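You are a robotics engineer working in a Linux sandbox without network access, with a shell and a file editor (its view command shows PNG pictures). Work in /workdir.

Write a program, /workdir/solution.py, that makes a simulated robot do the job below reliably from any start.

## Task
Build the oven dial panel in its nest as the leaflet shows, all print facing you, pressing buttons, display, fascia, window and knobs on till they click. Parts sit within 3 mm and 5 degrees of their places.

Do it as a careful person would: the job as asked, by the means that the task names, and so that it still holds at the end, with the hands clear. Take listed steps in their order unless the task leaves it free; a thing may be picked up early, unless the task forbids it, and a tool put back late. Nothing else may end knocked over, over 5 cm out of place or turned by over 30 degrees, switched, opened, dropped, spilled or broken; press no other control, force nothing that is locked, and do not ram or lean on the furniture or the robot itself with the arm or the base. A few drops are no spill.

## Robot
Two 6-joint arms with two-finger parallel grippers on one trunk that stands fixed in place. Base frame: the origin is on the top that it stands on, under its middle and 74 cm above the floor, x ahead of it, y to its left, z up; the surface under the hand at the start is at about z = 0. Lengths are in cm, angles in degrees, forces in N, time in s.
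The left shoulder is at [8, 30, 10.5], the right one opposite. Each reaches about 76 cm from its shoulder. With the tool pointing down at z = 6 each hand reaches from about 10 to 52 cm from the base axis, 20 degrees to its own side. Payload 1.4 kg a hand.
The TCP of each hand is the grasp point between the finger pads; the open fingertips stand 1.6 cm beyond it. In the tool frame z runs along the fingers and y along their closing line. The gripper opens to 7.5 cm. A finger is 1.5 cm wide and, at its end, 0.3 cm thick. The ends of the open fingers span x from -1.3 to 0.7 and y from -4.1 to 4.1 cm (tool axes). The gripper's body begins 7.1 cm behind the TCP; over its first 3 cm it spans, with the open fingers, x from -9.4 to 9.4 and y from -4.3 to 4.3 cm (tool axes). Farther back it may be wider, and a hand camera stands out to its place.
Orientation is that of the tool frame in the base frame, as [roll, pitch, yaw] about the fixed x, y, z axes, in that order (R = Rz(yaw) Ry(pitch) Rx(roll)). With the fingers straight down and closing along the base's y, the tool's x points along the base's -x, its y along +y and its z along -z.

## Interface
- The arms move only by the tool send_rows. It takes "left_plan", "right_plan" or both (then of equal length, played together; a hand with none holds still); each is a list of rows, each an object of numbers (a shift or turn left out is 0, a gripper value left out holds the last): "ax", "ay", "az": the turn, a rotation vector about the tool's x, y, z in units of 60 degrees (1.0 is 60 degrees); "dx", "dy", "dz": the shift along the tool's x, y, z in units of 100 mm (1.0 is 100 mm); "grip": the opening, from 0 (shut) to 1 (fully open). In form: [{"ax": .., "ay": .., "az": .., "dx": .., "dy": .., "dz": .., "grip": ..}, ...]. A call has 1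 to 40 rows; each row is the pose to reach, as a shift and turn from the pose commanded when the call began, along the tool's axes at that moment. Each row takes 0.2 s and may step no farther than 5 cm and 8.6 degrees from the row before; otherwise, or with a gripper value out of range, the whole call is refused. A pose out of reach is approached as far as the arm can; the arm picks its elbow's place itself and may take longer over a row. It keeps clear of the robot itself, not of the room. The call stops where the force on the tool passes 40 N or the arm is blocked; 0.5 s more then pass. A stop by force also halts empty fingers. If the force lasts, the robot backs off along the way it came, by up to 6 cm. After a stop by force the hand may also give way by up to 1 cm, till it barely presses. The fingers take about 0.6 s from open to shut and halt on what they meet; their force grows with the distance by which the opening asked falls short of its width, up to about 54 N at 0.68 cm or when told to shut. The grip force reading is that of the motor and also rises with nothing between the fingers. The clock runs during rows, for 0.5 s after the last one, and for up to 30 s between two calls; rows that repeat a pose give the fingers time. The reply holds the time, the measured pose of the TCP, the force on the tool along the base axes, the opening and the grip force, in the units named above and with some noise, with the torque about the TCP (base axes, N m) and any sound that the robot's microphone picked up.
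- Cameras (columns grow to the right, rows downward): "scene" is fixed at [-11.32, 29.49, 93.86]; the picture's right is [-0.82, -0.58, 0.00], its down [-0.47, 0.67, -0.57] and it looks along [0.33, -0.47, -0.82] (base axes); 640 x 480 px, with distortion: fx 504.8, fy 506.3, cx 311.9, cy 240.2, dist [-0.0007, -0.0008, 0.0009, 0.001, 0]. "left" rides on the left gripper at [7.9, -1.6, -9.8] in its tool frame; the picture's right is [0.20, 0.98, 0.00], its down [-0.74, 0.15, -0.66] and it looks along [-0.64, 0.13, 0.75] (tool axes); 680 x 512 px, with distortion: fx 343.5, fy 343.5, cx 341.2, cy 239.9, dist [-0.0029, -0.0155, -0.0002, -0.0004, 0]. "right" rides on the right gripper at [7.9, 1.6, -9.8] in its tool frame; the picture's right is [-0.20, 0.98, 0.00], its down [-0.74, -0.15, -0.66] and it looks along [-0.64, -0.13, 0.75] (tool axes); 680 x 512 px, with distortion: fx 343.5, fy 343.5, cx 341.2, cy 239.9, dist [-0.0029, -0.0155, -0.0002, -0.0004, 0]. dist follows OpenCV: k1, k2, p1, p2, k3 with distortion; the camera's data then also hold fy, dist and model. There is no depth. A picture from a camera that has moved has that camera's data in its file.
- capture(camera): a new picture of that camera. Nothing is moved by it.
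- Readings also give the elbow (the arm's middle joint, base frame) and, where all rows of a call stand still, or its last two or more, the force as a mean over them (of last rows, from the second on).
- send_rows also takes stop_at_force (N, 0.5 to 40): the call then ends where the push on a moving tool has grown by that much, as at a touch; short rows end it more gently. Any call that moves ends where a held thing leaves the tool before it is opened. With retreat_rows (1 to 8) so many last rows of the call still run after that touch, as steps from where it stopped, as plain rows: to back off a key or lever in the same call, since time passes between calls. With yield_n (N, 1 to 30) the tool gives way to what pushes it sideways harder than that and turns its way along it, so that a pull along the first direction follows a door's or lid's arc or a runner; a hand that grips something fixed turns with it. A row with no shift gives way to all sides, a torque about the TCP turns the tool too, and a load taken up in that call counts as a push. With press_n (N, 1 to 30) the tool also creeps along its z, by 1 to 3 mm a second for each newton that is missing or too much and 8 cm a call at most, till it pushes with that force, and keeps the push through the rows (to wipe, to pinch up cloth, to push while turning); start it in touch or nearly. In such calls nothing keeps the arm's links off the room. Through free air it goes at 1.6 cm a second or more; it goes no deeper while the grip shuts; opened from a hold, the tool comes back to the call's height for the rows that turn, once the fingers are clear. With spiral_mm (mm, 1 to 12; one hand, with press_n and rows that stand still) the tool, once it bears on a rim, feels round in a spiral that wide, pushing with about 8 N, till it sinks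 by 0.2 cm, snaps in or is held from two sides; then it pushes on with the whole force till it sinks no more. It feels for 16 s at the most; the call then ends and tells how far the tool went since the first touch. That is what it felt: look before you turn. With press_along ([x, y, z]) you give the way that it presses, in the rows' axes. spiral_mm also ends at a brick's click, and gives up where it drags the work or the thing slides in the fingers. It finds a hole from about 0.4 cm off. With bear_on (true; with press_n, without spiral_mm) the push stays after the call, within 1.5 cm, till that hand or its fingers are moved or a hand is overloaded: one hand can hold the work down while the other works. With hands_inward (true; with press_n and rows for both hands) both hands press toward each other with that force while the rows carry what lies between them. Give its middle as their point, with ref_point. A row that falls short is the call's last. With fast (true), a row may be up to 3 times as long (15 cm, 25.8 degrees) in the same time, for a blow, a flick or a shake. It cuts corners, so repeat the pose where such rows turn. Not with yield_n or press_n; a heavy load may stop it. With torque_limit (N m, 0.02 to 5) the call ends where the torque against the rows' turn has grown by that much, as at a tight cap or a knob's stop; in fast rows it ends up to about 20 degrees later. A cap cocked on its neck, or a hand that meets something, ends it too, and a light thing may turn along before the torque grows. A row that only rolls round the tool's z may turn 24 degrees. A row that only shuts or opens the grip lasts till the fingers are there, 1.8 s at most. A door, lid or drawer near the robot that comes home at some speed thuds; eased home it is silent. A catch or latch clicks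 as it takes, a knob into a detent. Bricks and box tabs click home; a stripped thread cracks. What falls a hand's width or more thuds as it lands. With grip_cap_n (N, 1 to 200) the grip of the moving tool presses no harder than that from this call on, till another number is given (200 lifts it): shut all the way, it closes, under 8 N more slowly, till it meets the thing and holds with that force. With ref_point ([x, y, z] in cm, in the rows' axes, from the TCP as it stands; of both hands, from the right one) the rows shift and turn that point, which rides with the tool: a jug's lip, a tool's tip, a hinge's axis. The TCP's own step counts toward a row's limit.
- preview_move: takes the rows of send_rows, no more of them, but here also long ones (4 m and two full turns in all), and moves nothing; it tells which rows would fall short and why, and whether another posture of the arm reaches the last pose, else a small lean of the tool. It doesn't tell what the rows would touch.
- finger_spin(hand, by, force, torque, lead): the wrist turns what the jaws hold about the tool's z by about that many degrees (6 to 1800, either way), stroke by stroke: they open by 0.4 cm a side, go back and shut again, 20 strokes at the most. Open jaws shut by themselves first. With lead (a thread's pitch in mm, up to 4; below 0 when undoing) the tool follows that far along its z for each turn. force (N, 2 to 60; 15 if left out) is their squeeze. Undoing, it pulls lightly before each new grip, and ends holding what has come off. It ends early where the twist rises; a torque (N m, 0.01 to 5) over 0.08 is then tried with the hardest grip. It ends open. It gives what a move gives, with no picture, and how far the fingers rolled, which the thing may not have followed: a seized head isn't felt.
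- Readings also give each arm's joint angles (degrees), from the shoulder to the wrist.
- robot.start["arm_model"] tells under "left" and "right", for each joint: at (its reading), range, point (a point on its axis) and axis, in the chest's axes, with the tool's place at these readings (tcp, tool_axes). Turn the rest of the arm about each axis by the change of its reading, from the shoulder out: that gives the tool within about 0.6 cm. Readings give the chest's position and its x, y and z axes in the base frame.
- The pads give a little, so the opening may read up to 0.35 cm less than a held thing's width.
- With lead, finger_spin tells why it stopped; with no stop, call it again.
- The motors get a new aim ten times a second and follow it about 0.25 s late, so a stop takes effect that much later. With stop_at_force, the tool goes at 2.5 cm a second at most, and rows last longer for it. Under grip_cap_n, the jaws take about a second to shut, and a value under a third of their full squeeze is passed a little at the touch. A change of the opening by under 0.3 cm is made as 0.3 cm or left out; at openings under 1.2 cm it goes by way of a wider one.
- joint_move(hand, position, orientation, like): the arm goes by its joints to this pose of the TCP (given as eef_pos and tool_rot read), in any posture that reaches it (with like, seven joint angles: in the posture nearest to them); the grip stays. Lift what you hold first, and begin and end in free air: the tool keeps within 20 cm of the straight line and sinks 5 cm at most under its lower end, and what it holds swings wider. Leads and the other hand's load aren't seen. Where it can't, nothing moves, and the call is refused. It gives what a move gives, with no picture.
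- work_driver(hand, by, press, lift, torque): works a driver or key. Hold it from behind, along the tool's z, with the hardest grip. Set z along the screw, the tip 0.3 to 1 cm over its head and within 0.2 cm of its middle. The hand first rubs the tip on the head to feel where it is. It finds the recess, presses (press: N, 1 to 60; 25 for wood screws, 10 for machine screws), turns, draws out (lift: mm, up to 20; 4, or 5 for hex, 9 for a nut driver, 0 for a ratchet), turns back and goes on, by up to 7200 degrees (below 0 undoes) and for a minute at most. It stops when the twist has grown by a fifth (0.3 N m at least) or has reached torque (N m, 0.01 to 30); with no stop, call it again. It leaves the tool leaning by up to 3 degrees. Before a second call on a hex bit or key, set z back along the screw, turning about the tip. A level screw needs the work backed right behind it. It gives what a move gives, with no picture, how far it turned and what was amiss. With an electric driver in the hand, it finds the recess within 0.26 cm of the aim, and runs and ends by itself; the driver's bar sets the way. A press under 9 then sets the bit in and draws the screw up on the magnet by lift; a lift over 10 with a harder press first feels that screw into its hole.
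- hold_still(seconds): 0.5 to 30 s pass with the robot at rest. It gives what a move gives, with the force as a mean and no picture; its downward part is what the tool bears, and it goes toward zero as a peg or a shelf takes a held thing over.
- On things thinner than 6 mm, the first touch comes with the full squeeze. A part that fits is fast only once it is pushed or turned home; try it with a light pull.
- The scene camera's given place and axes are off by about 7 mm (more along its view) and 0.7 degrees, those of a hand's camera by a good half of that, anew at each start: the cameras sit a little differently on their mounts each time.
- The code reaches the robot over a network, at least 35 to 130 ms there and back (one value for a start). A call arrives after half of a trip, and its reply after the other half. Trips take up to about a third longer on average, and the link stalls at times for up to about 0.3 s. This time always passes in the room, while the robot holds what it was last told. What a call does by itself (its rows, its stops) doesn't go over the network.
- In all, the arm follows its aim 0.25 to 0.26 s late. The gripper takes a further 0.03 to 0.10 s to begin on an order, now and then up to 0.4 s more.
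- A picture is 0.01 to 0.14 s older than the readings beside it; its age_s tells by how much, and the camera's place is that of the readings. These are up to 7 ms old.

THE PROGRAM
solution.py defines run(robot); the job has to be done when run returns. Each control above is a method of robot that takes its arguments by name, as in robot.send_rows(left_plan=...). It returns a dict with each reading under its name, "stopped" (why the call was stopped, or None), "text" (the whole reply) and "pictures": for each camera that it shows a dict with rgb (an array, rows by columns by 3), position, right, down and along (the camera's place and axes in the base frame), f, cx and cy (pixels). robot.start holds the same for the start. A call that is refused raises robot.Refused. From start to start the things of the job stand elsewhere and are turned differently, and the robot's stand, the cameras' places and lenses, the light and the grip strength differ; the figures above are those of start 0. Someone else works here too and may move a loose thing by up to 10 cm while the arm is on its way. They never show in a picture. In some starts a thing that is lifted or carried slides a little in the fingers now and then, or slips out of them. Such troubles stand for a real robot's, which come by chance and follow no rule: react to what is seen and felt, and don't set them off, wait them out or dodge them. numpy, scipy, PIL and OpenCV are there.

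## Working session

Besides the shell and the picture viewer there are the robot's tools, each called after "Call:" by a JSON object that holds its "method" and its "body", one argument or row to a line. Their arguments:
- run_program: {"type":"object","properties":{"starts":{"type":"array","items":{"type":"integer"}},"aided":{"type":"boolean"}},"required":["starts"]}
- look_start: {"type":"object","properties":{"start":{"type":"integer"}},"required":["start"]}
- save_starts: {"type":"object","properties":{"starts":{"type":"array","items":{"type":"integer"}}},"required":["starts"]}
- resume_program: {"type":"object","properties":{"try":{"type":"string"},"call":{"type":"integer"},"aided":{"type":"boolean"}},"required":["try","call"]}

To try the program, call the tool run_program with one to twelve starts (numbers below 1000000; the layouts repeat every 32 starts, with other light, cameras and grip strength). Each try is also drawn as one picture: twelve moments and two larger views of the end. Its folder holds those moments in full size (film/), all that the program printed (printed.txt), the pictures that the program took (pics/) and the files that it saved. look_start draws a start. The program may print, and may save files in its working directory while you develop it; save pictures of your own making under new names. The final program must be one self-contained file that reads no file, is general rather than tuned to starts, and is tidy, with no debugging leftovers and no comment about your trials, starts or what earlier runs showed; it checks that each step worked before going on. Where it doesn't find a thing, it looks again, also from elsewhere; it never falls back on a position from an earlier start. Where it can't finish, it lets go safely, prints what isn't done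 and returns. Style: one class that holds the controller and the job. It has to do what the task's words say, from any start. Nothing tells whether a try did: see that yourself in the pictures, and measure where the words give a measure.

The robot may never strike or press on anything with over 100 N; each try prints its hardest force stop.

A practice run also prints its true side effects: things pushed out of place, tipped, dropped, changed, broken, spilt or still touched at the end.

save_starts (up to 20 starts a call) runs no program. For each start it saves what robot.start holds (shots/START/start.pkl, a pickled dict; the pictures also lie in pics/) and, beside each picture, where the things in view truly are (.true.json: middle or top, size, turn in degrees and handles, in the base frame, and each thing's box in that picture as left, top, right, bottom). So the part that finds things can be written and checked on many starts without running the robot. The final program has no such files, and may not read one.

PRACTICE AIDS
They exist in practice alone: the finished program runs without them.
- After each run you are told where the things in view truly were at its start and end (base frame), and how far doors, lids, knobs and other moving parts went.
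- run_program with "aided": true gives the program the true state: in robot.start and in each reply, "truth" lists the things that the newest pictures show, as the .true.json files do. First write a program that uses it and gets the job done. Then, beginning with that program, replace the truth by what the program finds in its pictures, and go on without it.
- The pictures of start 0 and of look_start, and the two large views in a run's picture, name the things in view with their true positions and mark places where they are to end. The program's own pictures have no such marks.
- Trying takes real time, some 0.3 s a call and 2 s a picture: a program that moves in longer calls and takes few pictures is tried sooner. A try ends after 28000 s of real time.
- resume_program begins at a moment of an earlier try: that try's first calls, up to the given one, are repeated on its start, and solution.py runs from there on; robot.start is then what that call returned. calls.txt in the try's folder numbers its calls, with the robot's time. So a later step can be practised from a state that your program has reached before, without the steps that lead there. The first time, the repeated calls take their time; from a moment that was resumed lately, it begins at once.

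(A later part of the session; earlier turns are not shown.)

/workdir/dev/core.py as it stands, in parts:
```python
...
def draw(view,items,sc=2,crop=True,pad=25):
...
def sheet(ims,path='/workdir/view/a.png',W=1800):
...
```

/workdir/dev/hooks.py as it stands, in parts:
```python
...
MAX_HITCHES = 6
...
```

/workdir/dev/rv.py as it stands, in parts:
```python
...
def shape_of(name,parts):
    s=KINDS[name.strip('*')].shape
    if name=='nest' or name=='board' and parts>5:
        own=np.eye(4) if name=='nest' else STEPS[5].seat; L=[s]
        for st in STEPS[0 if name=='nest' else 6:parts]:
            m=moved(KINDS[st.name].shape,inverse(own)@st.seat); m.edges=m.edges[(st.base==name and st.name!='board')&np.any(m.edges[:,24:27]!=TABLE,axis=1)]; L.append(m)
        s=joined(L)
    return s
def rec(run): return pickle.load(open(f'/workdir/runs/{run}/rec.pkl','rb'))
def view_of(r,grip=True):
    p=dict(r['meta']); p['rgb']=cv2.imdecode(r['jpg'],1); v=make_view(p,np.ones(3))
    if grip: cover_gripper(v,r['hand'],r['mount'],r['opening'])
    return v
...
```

Call:
{"method": "run_program", "body": {
  "starts": [0,1,2,3,4,6,7,9,12,24,26,29]
}}

```text
start 0: the program ran to its end; ended at 1551 s after 538 calls; force stops 0; side effects: none; picture: runs/013_start0/film.png
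truly, at the start (base frame, cm): grey back plate middle [15.0, 2.4, 1.4], turned -73.0 degrees; dial board middle [38.5, 13.9, 3.1], turned -93.0 degrees; brass spacer middle [23.8, -42.8, 1.3], turned -82.0 degrees; brass spacer middle [24.4, -46.6, 1.3], turned -82.0 degrees; brass spacer middle [25.0, -50.4, 1.3], turned -82.0 degrees; brass spacer middle [25.5, -54.1, 1.3], turned -82.0 degrees; red button middle [20.4, -55.5, 1.3], turned -82.0 degrees; orange button middle [18.7, -43.6, 1.3], turned -82.0 degrees; yellow button middle [21.6, -63.4, 1.3], turned -82.0 degrees; white button middle [19.9, -51.5, 1.3], turned -82.0 degrees; blue button middle [21.0, -59.4, 1.3], turned -82.0 degrees; green button middle [19.3, -47.6, 1.3], turned -82.0 degrees; silver-topped knob middle [26.1, -58.2, 1.3], turned -82.0 degrees; silver-topped knob middle [26.8, -62.8, 1.3], turned -82.0 degrees; digit display middle [58.4, 9.6, 0.6], turned -84.0 degrees; black fascia middle [40.1, -50.0, 1.7], turned 96.0 degrees
truly, at the end (base frame, cm): grey back plate middle [28.5, -20.5, 2.2], turned -90.0 degrees; dial board middle [38.5, 13.9, 3.1], turned -93.0 degrees; brass spacer middle [23.8, -42.8, 1.3], turned -82.0 degrees; brass spacer middle [24.4, -46.6, 1.3], turned -82.0 degrees; brass spacer middle [25.0, -50.4, 1.3], turned -82.0 degrees; brass spacer middle [25.5, -54.1, 1.3], turned -82.0 degrees; red button middle [20.4, -55.5, 1.3], turned -82.0 degrees; orange button middle [18.7, -43.6, 1.3], turned -82.0 degrees; white button middle [19.9, -51.5, 1.3], turned -82.0 degrees; blue button middle [21.0, -59.4, 1.3], turned -82.0 degrees; green button middle [19.3, -47.6, 1.3], turned -82.0 degrees; silver-topped knob middle [26.1, -58.2, 1.3], turned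 -82.0 degrees; digit display middle [58.4, 9.6, 0.6], turned -84.0 degrees; black fascia middle [40.1, -50.0, 1.7], turned 96.0 degrees; display window middle [45.1, 9.1, 1.4], turned -93.0 degrees; leaflet middle [60.7, -17.7, 13.3], turned -91.0 degrees
FAILED RuntimeError('hitches') 17 left
H:the plate isn't in its seat; H:the plate wasn't found; H:the plate wasn't found; H:the plate wasn't found; H:the plate wasn't found; H:the plate wasn't found

start 1: the program ran to its end; ended at 1854 s after 643 calls; force stops 0; side effects: none; picture: runs/013_start1/film.png
truly, at the start (base frame, cm): grey back plate middle [16.5, 51.6, 1.4], turned -151.0 degrees; dial board middle [34.8, 61.1, 3.1], turned -89.0 degrees; brass spacer middle [26.1, 0.9, 1.3], turned -70.0 degrees; brass spacer middle [27.4, -2.6, 1.3], turned -70.0 degrees; brass spacer middle [28.8, -6.2, 1.3], turned -70.0 degrees; brass spacer middle [30.1, -9.7, 1.3], turned -70.0 degrees; red button middle [25.4, -12.1, 1.3], turned -70.0 degrees; orange button middle [21.2, -0.9, 1.3], turned -70.0 degrees; yellow button middle [28.2, -19.6, 1.3], turned -70.0 degrees; white button middle [24.0, -8.4, 1.3], turned -70.0 degrees; blue button middle [26.8, -15.9, 1.3], turned -70.0 degrees; green button middle [22.6, -4.6, 1.3], turned -70.0 degrees; silver-topped knob middle [31.5, -13.6, 1.3], turned -70.0 degrees; silver-topped knob middle [33.2, -18.0, 1.3], turned -70.0 degrees; black fascia middle [47.7, -13.1, 1.7], turned 85.0 degrees; display window middle [43.4, 55.0, 1.4], turned -85.0 degrees
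truly, at the end (base frame, cm): grey back plate middle [28.5, 24.5, 2.2], turned -90.0 degrees; dial board middle [34.8, 61.1, 3.1], turned -89.0 degrees; brass spacer middle [26.1, 0.9, 1.3], turned -70.0 degrees; brass spacer middle [27.4, -2.6, 1.3], turned -70.0 degrees; brass spacer middle [28.8, -6.2, 1.3], turned -70.0 degrees; brass spacer middle [30.1, -9.7, 1.3], turned -70.0 degrees; red button middle [25.4, -12.1, 1.3], turned -70.0 degrees; orange button middle [21.2, -0.9, 1.3], turned -70.0 degrees; white button middle [24.0, -8.4, 1.3], turned -70.0 degrees; blue button middle [26.8, -15.9, 1.3], turned -70.0 degrees; green button middle [22.6, -4.6, 1.3], turned -70.0 degrees; silver-topped knob middle [31.5, -13.6, 1.3], turned -70.0 degrees; silver-topped knob middle [33.2, -18.0, 1.3], turned -70.0 degrees; digit display middle [44.6, 69.5, 0.8], turned 100.0 degrees; black fascia middle [47.7, -13.1, 1.7], turned 85.0 degrees; display window middle [43.4, 55.0, 1.4], turned -85.0 degrees
FAILED RuntimeError('hitches') 17 left
H:the plate isn't in its seat; H:there is no way to take the plate; H:there is no way to take the plate; H:there is no way to take the plate; H:there is no way to take the plate; H:there is no way to take the plate

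start 2: the program ran to its end; ended at 651 s after 235 calls; force stops 0; side effects: none; picture: runs/013_start2/film.png
truly, at the start (base frame, cm): grey back plate middle [16.6, 50.6, 1.4], turned 136.0 degrees; dial board middle [43.0, 68.0, 1.9], turned 169.0 degrees; brass spacer middle [22.8, 1.0, 1.3], turned -69.0 degrees; brass spacer middle [24.1, -2.5, 1.3], turned -69.0 degrees; brass spacer middle [25.5, -6.1, 1.3], turned -69.0 degrees; brass spacer middle [26.8, -9.6, 1.3], turned -69.0 degrees; red button middle [22.2, -12.0, 1.3], turned -69.0 degrees; orange button middle [17.9, -0.8, 1.3], turned -69.0 degrees; yellow button middle [25.1, -19.5, 1.3], turned -69.0 degrees; white button middle [20.8, -8.3, 1.3], turned -69.0 degrees; blue button middle [23.6, -15.8, 1.3], turned -69.0 degrees; green button middle [19.3, -4.6, 1.3], turned -69.0 degrees; silver-topped knob middle [28.3, -13.4, 1.3], turned -69.0 degrees; silver-topped knob middle [30.0, -17.8, 1.3], turned -69.0 degrees; black fascia middle [50.9, -15.4, 1.7], turned -66.0 degrees; display window middle [40.0, 50.2, 1.4], turned -91.0 degrees
truly, at the end (base frame, cm): grey back plate middle [28.5, 24.5, 2.2], turned -90.0 degrees; dial board middle [43.0, 68.0, 1.9], turned 169.0 degrees; brass spacer middle [22.8, 1.0, 1.3], turned -69.0 degrees; brass spacer middle [24.1, -2.5, 1.3], turned -69.0 degrees; brass spacer middle [25.5, -6.1, 1.3], turned -69.0 degrees; brass spacer middle [26.8, -9.6, 1.3], turned -69.0 degrees; red button middle [22.2, -12.0, 1.3], turned -69.0 degrees; orange button middle [17.9, -0.8, 1.3], turned -69.0 degrees; white button middle [20.8, -8.3, 1.3], turned -69.0 degrees; blue button middle [23.6, -15.8, 1.3], turned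 -69.0 degrees; green button middle [19.3, -4.6, 1.3], turned -69.0 degrees; silver-topped knob middle [28.3, -13.4, 1.3], turned -69.0 degrees; black fascia middle [50.9, -15.4, 1.7], turned -66.0 degrees; display window middle [40.0, 50.2, 1.4], turned -91.0 degrees; board rest middle [36.3, 54.8, 0.7], turned -91.0 degrees; panel parts tray middle [23.9, -9.2, 0.6], turned -69.0 degrees
FAILED TypeError("unsupported operand type(s) for -: 'NoneType' and 'float'") 17 left
H:the plate isn't in its seat; H:there is no way to take the plate; H:there is no way to take the plate; H:there is no way to take the plate

start 3: the program ran to its end; ended at 1366 s after 514 calls; force stops 0; side effects: none; picture: runs/013_start3/film.png
truly, at the start (base frame, cm): grey back plate middle [27.7, 60.1, 1.4], turned 93.0 degrees; dial board middle [29.6, 36.0, 3.1], turned -144.0 degrees; brass spacer middle [15.5, 11.4, 1.3], turned -73.0 degrees; brass spacer middle [16.6, 7.7, 1.3], turned -73.0 degrees; brass spacer middle [17.7, 4.1, 1.3], turned -73.0 degrees; brass spacer middle [18.8, 0.5, 1.3], turned -73.0 degrees; red button middle [14.0, -1.6, 1.3], turned -73.0 degrees; yellow button middle [16.3, -9.3, 1.3], turned -73.0 degrees; white button middle [12.9, 2.2, 1.3], turned -73.0 degrees; blue button middle [15.2, -5.5, 1.3], turned -73.0 degrees; green button middle [11.7, 6.0, 1.3], turned -73.0 degrees; silver-topped knob middle [20.0, -3.5, 1.3], turned -73.0 degrees; silver-topped knob middle [21.4, -8.0, 1.3], turned -73.0 degrees; digit display middle [9.8, 56.3, 0.6], turned -37.0 degrees; black fascia middle [40.6, -1.6, 1.7], turned -82.0 degrees; display window middle [43.3, 50.0, 1.4], turned -90.0 degrees
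truly, at the end (base frame, cm): grey back plate middle [28.5, 24.5, 2.2], turned -90.0 degrees; dial board middle [43.6, 27.4, 1.7], turned -90.0 degrees; brass spacer middle [15.5, 11.4, 1.3], turned -73.0 degrees; brass spacer middle [16.6, 7.7, 1.3], turned -73.0 degrees; brass spacer middle [17.7, 4.1, 1.3], turned -73.0 degrees; brass spacer middle [18.8, 0.5, 1.3], turned -73.0 degrees; red button middle [14.0, -1.6, 1.3], turned -73.0 degrees; orange button middle [10.5, 9.9, 1.3], turned -73.0 degrees; yellow button middle [16.3, -9.3, 1.3], turned -73.0 degrees; white button middle [12.9, 2.2, 1.3], turned -73.0 degrees; blue button middle [15.2, -5.5, 1.3], turned -73.0 degrees; green button middle [11.7, 6.0, 1.3], turned -73.0 degrees; silver-topped knob middle [20.0, -3.5, 1.3], turned -73.0 degrees; silver-topped knob middle [21.4, -8.0, 1.3], turned -73.0 degrees; digit display middle [9.8, 56.3, 0.6], turned -37.0 degrees; black fascia middle [40.6, -1.6, 1.7], turned -82.0 degrees
FAILED RuntimeError('hitches') 17 left
H:the plate isn't in its seat; H:the plate wasn't found; H:the plate wasn't found; H:the plate wasn't found; H:the plate wasn't found; H:there is no way to take the plate

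start 4: the program ran to its end; ended at 1364 s after 494 calls; force stops 0; side effects: none; picture: runs/013_start4/film.png
truly, at the start (base frame, cm): grey back plate middle [17.9, 48.2, 1.4], turned -110.0 degrees; dial board middle [35.2, 45.4, 3.1], turned -88.0 degrees; brass spacer middle [24.3, -8.0, 1.3], turned -83.0 degrees; brass spacer middle [24.8, -11.8, 1.3], turned -83.0 degrees; brass spacer middle [25.3, -15.5, 1.3], turned -83.0 degrees; brass spacer middle [25.8, -19.3, 1.3], turned -83.0 degrees; red button middle [20.7, -20.6, 1.3], turned -83.0 degrees; orange button middle [19.1, -8.7, 1.3], turned -83.0 degrees; white button middle [20.2, -16.6, 1.3], turned -83.0 degrees; blue button middle [21.2, -24.5, 1.3], turned -83.0 degrees; green button middle [19.7, -12.6, 1.3], turned -83.0 degrees; silver-topped knob middle [26.3, -23.4, 1.3], turned -83.0 degrees; digit display middle [45.2, 55.6, 0.8], turned 170.0 degrees; black fascia middle [38.7, -14.5, 1.7], turned -90.0 degrees; display window middle [42.1, 41.1, 1.4], turned -88.0 degrees; board rest middle [38.2, 45.5, 0.7], turned -88.0 degrees
truly, at the end (base frame, cm): grey back plate middle [28.5, 14.5, 2.2], turned -90.0 degrees; dial board middle [35.2, 45.4, 3.1], turned -88.0 degrees; brass spacer middle [24.3, -8.0, 1.3], turned -83.0 degrees; brass spacer middle [24.8, -11.8, 1.3], turned -83.0 degrees; brass spacer middle [25.3, -15.5, 1.3], turned -83.0 degrees; orange button middle [19.1, -8.7, 1.3], turned -83.0 degrees; yellow button middle [21.7, -28.5, 1.3], turned -83.0 degrees; white button middle [20.2, -16.6, 1.3], turned -83.0 degrees; green button middle [19.7, -12.6, 1.3], turned -83.0 degrees; digit display middle [45.2, 55.6, 0.8],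 turned 170.0 degrees; black fascia middle [38.7, -14.5, 1.7], turned -90.0 degrees; display window middle [42.1, 41.1, 1.4], turned -88.0 degrees; board rest middle [38.2, 45.5, 0.7], turned -88.0 degrees; panel parts tray middle [23.0, -18.2, 0.6], turned -83.0 degrees; pink parts rack middle [30.0, 107.5, 0.8], turned -90.0 degrees
FAILED TypeError("unsupported operand type(s) for -: 'NoneType' and 'float'") 17 left
H:the plate isn't where it was; H:the plate isn't in its seat; H:the plate wasn't found; H:the plate wasn't found; H:the plate wasn't found

start 6: the program ran to its end; ended at 1494 s after 539 calls; force stops 0; side effects: none; picture: runs/013_start6/film.png
truly, at the start (base frame, cm): grey back plate middle [21.8, 10.4, 1.4], turned -70.0 degrees; dial board middle [23.9, -19.1, 2.7], turned -155.0 degrees; brass spacer middle [20.3, -47.3, 1.3], turned -93.0 degrees; brass spacer middle [20.1, -51.1, 1.3], turned -93.0 degrees; brass spacer middle [19.9, -54.9, 1.3], turned -93.0 degrees; brass spacer middle [19.7, -58.6, 1.3], turned -93.0 degrees; red button middle [14.5, -59.0, 1.3], turned -93.0 degrees; orange button middle [15.1, -47.0, 1.3], turned -93.0 degrees; yellow button middle [14.1, -67.0, 1.3], turned -93.0 degrees; white button middle [14.7, -55.0, 1.3], turned -93.0 degrees; blue button middle [14.3, -63.0, 1.3], turned -93.0 degrees; green button middle [14.9, -51.0, 1.3], turned -93.0 degrees; silver-topped knob middle [19.5, -62.7, 1.3], turned -93.0 degrees; silver-topped knob middle [19.3, -67.4, 1.3], turned -93.0 degrees; digit display middle [62.8, 7.7, 0.6], turned 121.0 degrees; black fascia middle [46.3, -66.1, 1.7], turned -140.0 degrees
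truly, at the end (base frame, cm): grey back plate middle [28.5, -25.5, 2.2], turned -90.0 degrees; dial board middle [40.6, -28.6, 1.7], turned -90.0 degrees; brass spacer middle [20.3, -47.3, 1.3], turned -93.0 degrees; brass spacer middle [20.1, -51.1, 1.3], turned -93.0 degrees; brass spacer middle [19.9, -54.9, 1.3], turned -93.0 degrees; brass spacer middle [19.7, -58.6, 1.3], turned -93.0 degrees; red button middle [14.5, -59.0, 1.3], turned -93.0 degrees; yellow button middle [14.1, -67.0, 1.3], turned -93.0 degrees; white button middle [14.7, -55.0, 1.3], turned -93.0 degrees; blue button middle [14.3, -63.0, 1.3], turned -93.0 degrees; green button middle [14.9, -51.0, 1.3], turned -93.0 degrees; silver-topped knob middle [19.5, -62.7, 1.3], turned -93.0 degrees; silver-topped knob middle [19.3, -67.4, 1.3], turned -93.0 degrees; digit display middle [62.8, 7.7, 0.6], turned 121.0 degrees; black fascia middle [46.3, -66.1, 1.7], turned -140.0 degrees; display window middle [43.3, 0.0, 1.4], turned -90.0 degrees
FAILED RuntimeError('hitches') 17 left
H:the plate isn't in its seat; H:the plate isn't where it was; H:the plate wasn't found; H:the plate wasn't found; H:the plate wasn't found; H:the plate wasn't found

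start 7: the program ran to its end; ended at 1583 s after 664 calls; force stops 1, the hardest at 40 N; side effects: none; picture: runs/013_start7/film.png
truly, at the start (base frame, cm): grey back plate middle [18.2, 45.6, 1.4], turned -77.0 degrees; dial board middle [21.8, 15.7, 2.3], turned 133.0 degrees; brass spacer middle [25.0, -10.4, 1.3], turned -90.0 degrees; brass spacer middle [25.0, -14.2, 1.3], turned -90.0 degrees; brass spacer middle [24.9, -18.0, 1.3], turned -90.0 degrees; brass spacer middle [24.9, -21.8, 1.3], turned -90.0 degrees; red button middle [19.7, -22.4, 1.3], turned -90.0 degrees; orange button middle [19.8, -10.4, 1.3], turned -90.0 degrees; yellow button middle [19.7, -30.4, 1.3], turned -90.0 degrees; white button middle [19.7, -18.4, 1.3], turned -90.0 degrees; blue button middle [19.7, -26.4, 1.3], turned -90.0 degrees; green button middle [19.8, -14.4, 1.3], turned -90.0 degrees; silver-topped knob middle [24.9, -25.9, 1.3], turned -90.0 degrees; silver-topped knob middle [24.9, -30.6, 1.3], turned -90.0 degrees; digit display middle [30.9, 31.6, 0.8], turned 85.0 degrees; black fascia middle [47.7, -26.0, 1.7], turned -69.0 degrees
truly, at the end (base frame, cm): grey back plate middle [28.5, 14.5, 2.2], turned -90.0 degrees; dial board middle [43.9, 8.5, 1.7], turned -90.0 degrees; brass spacer middle [25.0, -10.4, 1.3], turned -90.0 degrees; brass spacer middle [25.0, -14.2, 1.3], turned -90.0 degrees; brass spacer middle [24.9, -18.0, 1.3], turned -90.0 degrees; brass spacer middle [24.9, -21.8, 1.3], turned -90.0 degrees; red button middle [19.7, -22.4, 1.3], turned -90.0 degrees; orange button middle [19.8, -10.4, 1.3], turned -90.0 degrees; yellow button middle [19.7, -30.4, 1.3], turned -90.0 degrees; white button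 middle [19.7, -18.4, 1.3], turned -90.0 degrees; blue button middle [19.7, -26.4, 1.3], turned -90.0 degrees; green button middle [19.8, -14.4, 1.3], turned -90.0 degrees; silver-topped knob middle [24.9, -25.9, 1.3], turned -90.0 degrees; silver-topped knob middle [24.9, -30.6, 1.3], turned -90.0 degrees; digit display middle [40.5, 29.8, 0.6], turned 1.0 degrees; black fascia middle [47.7, -26.0, 1.7], turned -69.0 degrees
FAILED RuntimeError('hitches') 17 left
slid plate; H:the arm was stopped: stopped in row 3 (left hand): the force; slid plate; H:the plate isn't in its seat; H:the plate wasn't found; H:the plate wasn't found; H:the plate wasn't found; H:the plate wasn't found

start 9: the program ran to its end; ended at 1402 s after 541 calls; force stops 0; side effects: none; picture: runs/013_start9/film.png
truly, at the start (base frame, cm): grey back plate middle [10.9, 50.7, 1.4], turned 116.0 degrees; dial board middle [50.3, 59.6, 1.7], turned 88.0 degrees; brass spacer middle [28.3, -0.2, 1.3], turned -102.0 degrees; brass spacer middle [27.6, -4.0, 1.3], turned -102.0 degrees; brass spacer middle [26.8, -7.7, 1.3], turned -102.0 degrees; brass spacer middle [26.0, -11.4, 1.3], turned -102.0 degrees; red button middle [20.8, -11.0, 1.3], turned -102.0 degrees; orange button middle [23.2, 0.8, 1.3], turned -102.0 degrees; yellow button middle [19.2, -18.8, 1.3], turned -102.0 degrees; white button middle [21.6, -7.0, 1.3], turned -102.0 degrees; blue button middle [20.0, -14.9, 1.3], turned -102.0 degrees; green button middle [22.4, -3.1, 1.3], turned -102.0 degrees; silver-topped knob middle [25.2, -15.4, 1.3], turned -102.0 degrees; silver-topped knob middle [24.3, -20.0, 1.3], turned -102.0 degrees; digit display middle [35.2, 36.6, 0.8], turned 18.0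 degrees; black fascia middle [52.2, -8.5, 1.7], turned 163.0 degrees
truly, at the end (base frame, cm): grey back plate middle [28.5, 24.5, 2.2], turned -90.0 degrees; dial board middle [50.3, 59.6, 1.7], turned 88.0 degrees; brass spacer middle [28.3, -0.2, 1.3], turned -102.0 degrees; brass spacer middle [27.6, -4.0, 1.3], turned -102.0 degrees; brass spacer middle [26.8, -7.7, 1.3], turned -102.0 degrees; brass spacer middle [26.0, -11.4, 1.3], turned -102.0 degrees; red button middle [20.8, -11.0, 1.3], turned -102.0 degrees; orange button middle [23.2, 0.8, 1.3], turned -102.0 degrees; yellow button middle [19.2, -18.8, 1.3], turned -102.0 degrees; white button middle [21.6, -7.0, 1.3], turned -102.0 degrees; blue button middle [20.0, -14.9, 1.3], turned -102.0 degrees; green button middle [22.4, -3.1, 1.3], turned -102.0 degrees; silver-topped knob middle [25.2, -15.4, 1.3], turned -102.0 degrees; silver-topped knob middle [24.3, -20.0, 1.3], turned -102.0 degrees; digit display middle [37.6, 24.6, 0.6], turned -90.0 degrees; black fascia middle [52.2, -8.5, 1.7], turned 163.0 degrees
FAILED RuntimeError('hitches') 17 left
H:the plate isn't in its seat; H:the plate wasn't found; H:the plate wasn't found; H:the plate wasn't found; H:the plate wasn't found; H:the plate wasn't found

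start 12: the program ran to its end; ended at 876 s after 324 calls; force stops 0; side effects: none; picture: runs/013_start12/film.png
truly, at the start (base frame, cm): grey back plate middle [19.4, 62.0, 1.4], turned 97.0 degrees; dial board middle [32.0, 33.5, 3.0], turned -171.0 degrees; brass spacer middle [23.1, 2.7, 1.3], turned -101.0 degrees; brass spacer middle [22.4, -1.0, 1.3], turned -101.0 degrees; brass spacer middle [21.7, -4.7, 1.3], turned -101.0 degrees; brass spacer middle [20.9, -8.5, 1.3], turned -101.0 degrees; red button middle [15.7, -8.0, 1.3], turned -101.0 degrees; orange button middle [18.0, 3.7, 1.3], turned -101.0 degrees; yellow button middle [14.1, -15.9, 1.3], turned -101.0 degrees; white button middle [16.5, -4.1, 1.3], turned -101.0 degrees; blue button middle [14.9, -11.9, 1.3], turned -101.0 degrees; green button middle [17.3, -0.2, 1.3], turned -101.0 degrees; silver-topped knob middle [20.1, -12.5, 1.3], turned -101.0 degrees; silver-topped knob middle [19.2, -17.1, 1.3], turned -101.0 degrees; black fascia middle [52.0, -8.8, 1.7], turned 13.0 degrees; display window middle [42.2, 54.4, 1.4], turned -92.0 degrees
truly, at the end (base frame, cm): grey back plate middle [28.5, 24.5, 2.2], turned -90.0 degrees; dial board middle [40.7, 30.6, 1.7], turned -90.0 degrees; brass spacer middle [23.1, 2.7, 1.3], turned -101.0 degrees; brass spacer middle [22.4, -1.0, 1.3], turned -101.0 degrees; orange button middle [18.0, 3.7, 1.3], turned -101.0 degrees; white button middle [16.5, -4.1, 1.3], turned -101.0 degrees; green button middle [17.3, -0.2, 1.3], turned -101.0 degrees; digit display middle [27.3, 61.6, 0.6], turned -118.0 degrees; black fascia middle [52.0, -8.8, 1.7], turned 13.0 degrees; display window middle [42.2, 54.4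, 1.4], turned -92.0 degrees; board rest middle [38.6, 59.0, 0.7], turned -92.0 degrees; pink parts rack middle [30.0, 117.5, 0.8], turned -90.0 degrees; panel parts tray middle [18.6, -6.6, 0.6], turned -101.0 degrees
FAILED RuntimeError('hitches') 17 left
H:the plate isn't in its seat; H:there is no way to take the plate; H:there is no way to take the plate; H:there is no way to take the plate; H:there is no way to take the plate; H:the plate wasn't found

start 24: the program ran to its end; ended at 1082 s after 434 calls; force stops 0; side effects: kd plate is still touched; picture: runs/013_start24/film.png
truly, at the start (base frame, cm): grey back plate middle [14.6, 2.7, 1.4], turned -93.0 degrees; dial board middle [30.3, 30.3, 3.1], turned -77.0 degrees; brass spacer middle [24.9, -30.4, 1.3], turned -81.0 degrees; brass spacer middle [25.6, -34.1, 1.3], turned -81.0 degrees; brass spacer middle [26.2, -37.9, 1.3], turned -81.0 degrees; brass spacer middle [26.8, -41.6, 1.3], turned -81.0 degrees; red button middle [21.7, -43.0, 1.3], turned -81.0 degrees; orange button middle [19.8, -31.2, 1.3], turned -81.0 degrees; yellow button middle [23.0, -50.9, 1.3], turned -81.0 degrees; white button middle [21.1, -39.1, 1.3], turned -81.0 degrees; blue button middle [22.4, -47.0, 1.3], turned -81.0 degrees; green button middle [20.4, -35.1, 1.3], turned -81.0 degrees; silver-topped knob middle [27.4, -45.7, 1.3], turned -81.0 degrees; silver-topped knob middle [28.2, -50.3, 1.3], turned -81.0 degrees; digit display middle [60.2, 23.4, 0.6], turned 174.0 degrees; black fascia middle [50.1, -44.7, 1.7], turned 12.0 degrees
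truly, at the end (base frame, cm): grey back plate middle [29.4, -5.6, 3.4], turned -90.0 degrees; dial board middle [30.3, 30.3, 3.1], turned -77.0 degrees; brass spacer middle [24.9, -30.4, 1.3], turned -81.0 degrees; brass spacer middle [25.6, -34.1, 1.3], turned -81.0 degrees; brass spacer middle [26.2, -37.9, 1.3], turned -81.0 degrees; brass spacer middle [26.8, -41.6, 1.3], turned -81.0 degrees; red button middle [21.7, -43.0, 1.3], turned -81.0 degrees; orange button middle [19.8, -31.2, 1.3], turned -81.0 degrees; yellow button middle [23.0, -50.9, 1.3], turned -81.0 degrees; white button middle [21.1, -39.1, 1.3], turned -81.0 degrees; blue button middle [22.4, -47.0, 1.3], turned -81.0 degrees; green button middle [20.4, -35.1, 1.3], turned -81.0 degrees; silver-topped knob middle [27.4, -45.7, 1.3], turned -81.0 degrees; silver-topped knob middle [28.2, -50.3, 1.3], turned -81.0 degrees; digit display middle [60.2, 23.4, 0.6], turned 174.0 degrees; black fascia middle [50.1, -44.7, 1.7], turned 12.0 degrees
FAILED RuntimeError('hitches') 17 left
H:the panel can't be seen; H:the panel can't be seen; H:the panel can't be seen; H:the panel can't be seen; H:the panel can't be seen; H:the panel can't be seen

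start 26: the program ran to its end; ended at 1709 s after 597 calls; force stops 0; side effects: none; picture: runs/013_start26/film.png
truly, at the start (base frame, cm): grey back plate middle [17.4, 18.5, 1.4], turned 93.0 degrees; dial board middle [41.0, 24.4, 2.5], turned -21.0 degrees; brass spacer middle [28.0, -37.5, 1.3], turned -99.0 degrees; brass spacer middle [27.4, -41.3, 1.3], turned -99.0 degrees; brass spacer middle [26.8, -45.0, 1.3], turned -99.0 degrees; brass spacer middle [26.2, -48.8, 1.3], turned -99.0 degrees; red button middle [21.0, -48.6, 1.3], turned -99.0 degrees; orange button middle [22.9, -36.7, 1.3], turned -99.0 degrees; yellow button middle [19.8, -56.5, 1.3], turned -99.0 degrees; white button middle [21.6, -44.6, 1.3], turned -99.0 degrees; blue button middle [20.4, -52.5, 1.3], turned -99.0 degrees; green button middle [22.3, -40.7, 1.3], turned -99.0 degrees; silver-topped knob middle [25.6, -52.8, 1.3], turned -99.0 degrees; silver-topped knob middle [24.9, -57.5, 1.3], turned -99.0 degrees; digit display middle [31.0, -2.1, 1.6], turned -137.0 degrees; black fascia middle [52.1, -51.1, 1.7], turned -165.0 degrees
truly, at the end (base frame, cm): grey back plate middle [28.5, -15.5, 2.2], turned -90.0 degrees; dial board middle [41.0, 24.4, 2.5], turned -21.0 degrees; brass spacer middle [28.0, -37.5, 1.3], turned -99.0 degrees; brass spacer middle [27.4, -41.3, 1.3], turned -99.0 degrees; brass spacer middle [26.8, -45.0, 1.3], turned -99.0 degrees; brass spacer middle [26.2, -48.8, 1.3], turned -99.0 degrees; red button middle [21.0, -48.6, 1.3], turned -99.0 degrees; orange button middle [22.9, -36.7, 1.3], turned -99.0 degrees; yellow button middle [19.8, -56.5, 1.3], turned -99.0 degrees; white button middle [21.6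, -44.6, 1.3], turned -99.0 degrees; blue button middle [20.4, -52.5, 1.3], turned -99.0 degrees; green button middle [22.3, -40.7, 1.3], turned -99.0 degrees; silver-topped knob middle [25.6, -52.8, 1.3], turned -99.0 degrees; silver-topped knob middle [24.9, -57.5, 1.3], turned -99.0 degrees; digit display middle [16.7, -0.7, 0.6], turned -121.0 degrees; black fascia middle [52.1, -51.1, 1.7], turned -165.0 degrees
FAILED RuntimeError('hitches') 17 left
replan display; replan display; H:the plate isn't in its seat; H:the plate wasn't found; H:the plate wasn't found; H:the plate wasn't found; H:the plate wasn't found; H:the plate wasn't found

start 29: the program ran to its end; ended at 1369 s after 491 calls; force stops 0; side effects: none; picture: runs/013_start29/film.png
truly, at the start (base frame, cm): grey back plate middle [22.5, 7.1, 1.4], turned -76.0 degrees; dial board middle [22.0, -20.2, 2.3], turned 124.0 degrees; brass spacer middle [27.0, -52.7, 1.3], turned -118.0 degrees; brass spacer middle [25.2, -56.1, 1.3], turned -118.0 degrees; brass spacer middle [23.4, -59.4, 1.3], turned -118.0 degrees; brass spacer middle [21.6, -62.8, 1.3], turned -118.0 degrees; red button middle [16.8, -60.9, 1.3], turned -118.0 degrees; orange button middle [22.4, -50.3, 1.3], turned -118.0 degrees; yellow button middle [13.0, -67.9, 1.3], turned -118.0 degrees; white button middle [18.6, -57.3, 1.3], turned -118.0 degrees; blue button middle [14.9, -64.4, 1.3], turned -118.0 degrees; green button middle [20.5, -53.8, 1.3], turned -118.0 degrees; silver-topped knob middle [19.7, -66.4, 1.3], turned -118.0 degrees; silver-topped knob middle [17.5, -70.5, 1.3], turned -118.0 degrees; digit display middle [33.1, 2.5, 1.3], turned -62.0 degrees; black fascia middle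 [53.1, -60.3, 1.7], turned 53.0 degrees
truly, at the end (base frame, cm): grey back plate middle [28.5, -25.5, 2.2], turned -90.0 degrees; dial board middle [40.2, -22.3, 1.7], turned -91.0 degrees; brass spacer middle [27.0, -52.7, 1.3], turned -118.0 degrees; brass spacer middle [25.2, -56.1, 1.3], turned -118.0 degrees; brass spacer middle [23.4, -59.4, 1.3], turned -118.0 degrees; brass spacer middle [21.6, -62.8, 1.3], turned -118.0 degrees; red button middle [16.8, -60.9, 1.3], turned -118.0 degrees; orange button middle [22.4, -50.3, 1.3], turned -118.0 degrees; yellow button middle [13.0, -67.9, 1.3], turned -118.0 degrees; white button middle [18.6, -57.3, 1.3], turned -118.0 degrees; blue button middle [14.9, -64.4, 1.3], turned -118.0 degrees; green button middle [20.5, -53.8, 1.3], turned -118.0 degrees; silver-topped knob middle [19.7, -66.4, 1.3], turned -118.0 degrees; silver-topped knob middle [17.5, -70.5, 1.3], turned -118.0 degrees; digit display middle [33.1, 2.5, 1.3], turned -62.0 degrees; black fascia middle [53.1, -60.3, 1.7], turned 53.0 degrees
FAILED RuntimeError('hitches') 17 left
H:the plate isn't where it was; H:the plate isn't in its seat; H:the plate wasn't found; H:the plate wasn't found; H:the plate wasn't found; H:the plate wasn't found
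```

```bash
cd /workdir
grep -m1 -B22 "^HITCH" runs/013_start0/log.txt | cut -c1-150; for s in 1 2 3 4 6 7 9 12 26 29; do grep -m1 -B2 "height seen" runs/013_start$s/log.txt | cut -c1-110 | tr '\n' ' '; echo; done; grep -m1 -B8 "^HITCH" runs/013_start24/log.txt | cut -c1-150; tail -1 runs/013_start*/log.txt | grep END; grep -A14 Traceback runs/013_start2/log.txt | tail -8; tail -12 runs/013_start2/log.txt | cut -c1-150
```

```text
      #11 plate s0.70 n160 True moved [ 0.06 -0.01  0.1  -0.32  0.38  0.04]
    settle 0 calls [ 0.02 -0.03  0.14] [-0.27 -0.35 -0.36]
    settle 3 calls [-0.    0.01 -0.01] [-0.01  0.33  0.2 ]
    taken: w 5.73 off [-0.11  0.    0.    0.    0.07  0.  ]
  seat plate q [ 33.   1. 125.  51.  -1.  56.] call 33
      #12 held plate s0.72 n134 | s0.72 n135 vs taken [-0.03  0.01  0.   -0.23  0.52 -0.15] w 5.73
      #12 nest s0.93 n71 True moved [ 0.16 -0.1  -0.04 -0.11 -0.22 -0.11]
      #13 held plate s0.36 n67 | s0.36 n67 vs taken [-0.03 -0.01  0.    0.03  0.61 -0.21] w 5.73
      #13 nest s0.85 n126 True moved [ 0.03 -0.   -0.02 -0.04  0.13 -0.21]
    settle 2 calls [-0.02  0.   -0.07] [-0.26 -0.09 -0.05]
      #14 held plate s0.36 n66 | s0.35 n66 vs taken [-0.03 -0.01  0.    0.03  0.61 -0.24] w 5.73
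      #14 nest s0.79 n134 True moved [-0.03  0.09  0.06  0.03  0.12  0.07]
    settle 2 calls [-0.03  0.02  0.04] [-0.11 -0.28 -0.05]
      #15 held plate s0.37 n69 | s0.36 n69 vs taken [-0.03 -0.01  0.    0.01  0.61 -0.22] w 5.73
      #15 nest s0.81 n130 True moved [ 0.03 -0.06 -0.02 -0.31  0.05  0.01]
    settle 1 calls [-0.01  0.02  0.01] [-0.13 -0.33 -0.03]
    lower: left -0.06 [-0.04  0.02 -0.06] [0.06 0.05 0.04] F [0.4, 0.1, 3.2]
    push 6 [-0.14 -0.07 -0.13 -0.14  0.43 -0.02] F [0.7, 0.1, 9.2]
    eased [-0.11  0.02 -0.05] F [0.0, 0.6, 0.4]
      #16 nest s0.80 n182 True moved [-0.09 -0.01  0.06 -0.51  0.27  0.15]
      #16 plate s0.19 n43 False moved [ 0.   -0.01 -0.02 -0.53  0.06 -0.08]
    height seen None
HITCH the plate isn't in its seat call 53 shot 17 in build>advance>seat
      #46 nest s0.81 n161 True moved [ 0.22 -0.07  0.02 -0.05 -0.4   0.13]       #46 plate s0.18 n40 False moved [-0.   -0.08 -0.06  0.1   0.01  0.11]     height seen None 
      #20 nest s0.79 n191 True moved [ 0.05 -0.    0.02 -0.2  -0.07 -0.03]       #20 plate s0.19 n41 False moved [-0.04 -0.05 -0.04  0.32  0.06  0.12]     height seen None 
      #20 nest s0.82 n191 True moved [ 0.05  0.02  0.01 -0.15 -0.06 -0.02]       #20 plate s0.22 n48 False moved [-0.01 -0.03 -0.01  0.    0.13  0.11]     height seen None 
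      #42 nest s0.82 n165 True moved [ 0.    0.05  0.05 -0.09  0.03  0.08]       #42 plate s0.18 n42 False moved [-0.01 -0.07 -0.02 -0.04  0.01  0.01]     height seen None 
      #20 nest s0.79 n181 True moved [-0.03 -0.01 -0.01 -0.14  0.16  0.07]       #20 plate s0.18 n41 False moved [-0.01 -0.   -0.05 -0.46  0.   -0.04]     height seen None 
      #54 nest s0.80 n177 True moved [ 0.08 -0.05  0.05 -0.41 -0.27 -0.11]       #54 plate s0.18 n39 False moved [ 0.04 -0.01 -0.08 -0.08 -0.08  0.16]     height seen None 
      #20 nest s0.81 n184 True moved [ 0.06  0.02  0.04 -0.1  -0.17  0.04]       #20 plate s0.20 n44 False moved [-0.01 -0.04 -0.04  0.3   0.03  0.12]     height seen None 
      #49 nest s0.83 n182 True moved [ 0.04 -0.03  0.02 -0.26 -0.21 -0.08]       #49 plate s0.22 n49 False moved [-0.06  0.02  0.01 -0.11  0.13  0.05]     height seen None 
      #26 nest s0.83 n198 True moved [ 0.04 -0.14  0.05 -0.36 -0.01 -0.18]       #26 plate s0.23 n52 False moved [-0.05 -0.02 -0.    0.23  0.    0.12]     height seen None 
      #31 nest s0.82 n205 True moved [ 0.02  0.03  0.08 -0.12  0.06  0.1 ]       #31 plate s0.20 n44 False moved [ 0.   -0.02 -0.03 -0.29  0.11  0.04]     height seen None 
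    settle 0 calls [0.06 0.04 0.04] [ 0.09 -0.27 -0.04]
    settle 8 calls [ 0.06 -0.2  -0.03] [-0.71 -0.23  0.15]
    taken: w 5.74 off [-0.23  0.    0.03  0.    0.72  0.  ]
  seat plate q [-60.  45.  64.  70.  -2. -30.] call 67
      #25 held plate s0.62 n116 | s0.62 n117 vs taken [-0.08  0.01  0.08  0.3   0.01 -0.31] w 5.74
      #25 nest s0.14 n17 False moved [ 0.1   0.16  0.07  0.23 -0.28  0.11]
      #26 held plate s0.35 n65 | s0.43 n78 vs taken [-0.07  0.01  0.06  0.33 -0.12 -0.31] w 5.74
      #26 nest s0.18 n26 False moved [ 0.11  0.25  0.01  0.23 -0.37  0.39]
HITCH the panel can't be seen call 72 shot 27 in build>advance>seat>insert
    shot = self.shoot(arm)
  File "solution.py", line 1125, in shoot
    shot = self.make_shot(arm, self.robot.capture(camera=arm.hand)["pictures"][arm.hand])
  File "solution.py", line 1583, in g
    r = f(*a, **k) if static else f(self, *a, **k)
                                  ~^^^^^^^^^^^^^^^
  File "solution.py", line 762, in make_shot
    return Record(arm=arm, view=view, links=np.clip(arm.links, joints - BACKLASH, joints + BACKLASH))
                                                               ~~~~~~~^~~~~~~~~~
TypeError: unsupported operand type(s) for -: 'NoneType' and 'float'

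END calls 235 real 1130 cpu 194tail: option used in invalid context -- 1
```

```bash
cd /workdir/dev; python - <<'E'
from rv import *
ims=[]
for run,i,names in (('013_start0',16,['plate']),('013_start24',25,['nest','plate*']),('013_start24',26,['nest'])):
    r=rec(run)[i]; v=view_of(r); ims.append(draw(v,[(shape_of(f[0],f[4]),f[1]) for f in r['fits'] if f[0] in names],0.88,crop=False))
sheet(ims,W=1900)
E
sed -n '/SURVEY/,+1p' ../runs/013_start24/log.txt | head -2 | cut -c1-400; grep -m12 "nest s" ../runs/013_start24/log.txt; grep -m3 -A1 "take\|set down" ../runs/013_start24/log.txt | cut -c1-140
```

```text
SURVEY call 0 shot 0
  leaflet 49.2,-5.1,-93 c151 s0; tray 24.1,-40.7,99 c70 s91; rest 34.9,30.5,-86 c54 s64; plate 14.6,2.9,-93 c60 s78; fascia 50.3,-44.8,12 c74 s78; board 30.2,30.5,-77 c53 s64; window 38.9,26.3,94 c50 s97; display 60.3,23.9,173 c78 s63; red 21.8,-43.1,-0 c90 s87; orange 19.8,-31.2,0 c66 s86; yellow 23.1,-51.1,-0 c92 s89; white 21.1,-39.1,-0 c78 s72; blue 22.4,-47.1,-0 c87 s70; green 20.5,-35.2,0 c8
      #23 nest s0.54 n119 True moved [ 0.5   0.49 -0.63 -0.89 -0.08 -0.06]
      #24 nest s0.55 n97 True moved [-0.04  0.15 -0.08 -0.47 -0.03  0.24]
      #25 nest s0.14 n17 False moved [ 0.1   0.16  0.07  0.23 -0.28  0.11]
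      #26 nest s0.18 n26 False moved [ 0.11  0.25  0.01  0.23 -0.37  0.39]
      #27 nest s0.59 n123 True moved [ 0.02  0.05 -0.27 -0.46 -0.11  0.14]
      #28 nest s0.61 n118 True moved [ 0.04  0.03 -0.16 -0.14 -0.02  0.01]
      #53 nest s0.63 n125 True moved [ 0.01 -0.17 -0.41 -0.55  0.17 -0.02]
      #54 nest s0.65 n107 True moved [ 0.02  0.09 -0.13 -0.39  0.07  0.04]
      #55 nest s0.11 n15 False moved [ 0.2   0.11  0.09  0.25 -0.43 -0.01]
      #56 nest s0.17 n25 False moved [ 0.13  0.17 -0.02  0.25 -0.3   0.07]
      #57 nest s0.60 n128 True moved [-0.01  0.   -0.28 -0.45  0.02  0.1 ]
      #58 nest s0.61 n120 True moved [ 0.05  0.04 -0.04 -0.02 -0.1   0.03]
  take plate [14.58  2.9  -0.02] left tilt 0 w 5.8 cost 0.0 q [-76.  16. 111.  52.   1. -16.] call 51
      #23 nest s0.54 n119 True moved [ 0.5   0.49 -0.63 -0.89 -0.08 -0.06]
--
    taken: w 5.74 off [-0.23  0.    0.03  0.    0.72  0.  ]
  seat plate q [-60.  45.  64.  70.  -2. -30.] call 67
      #25 held plate s0.62 n116 | s0.62 n117 vs taken [-0.08  0.01  0.08  0.3   0.01 -0.31] w 5.74
      #25 nest s0.14 n17 False moved [ 0.1   0.16  0.07  0.23 -0.28  0.11]
```

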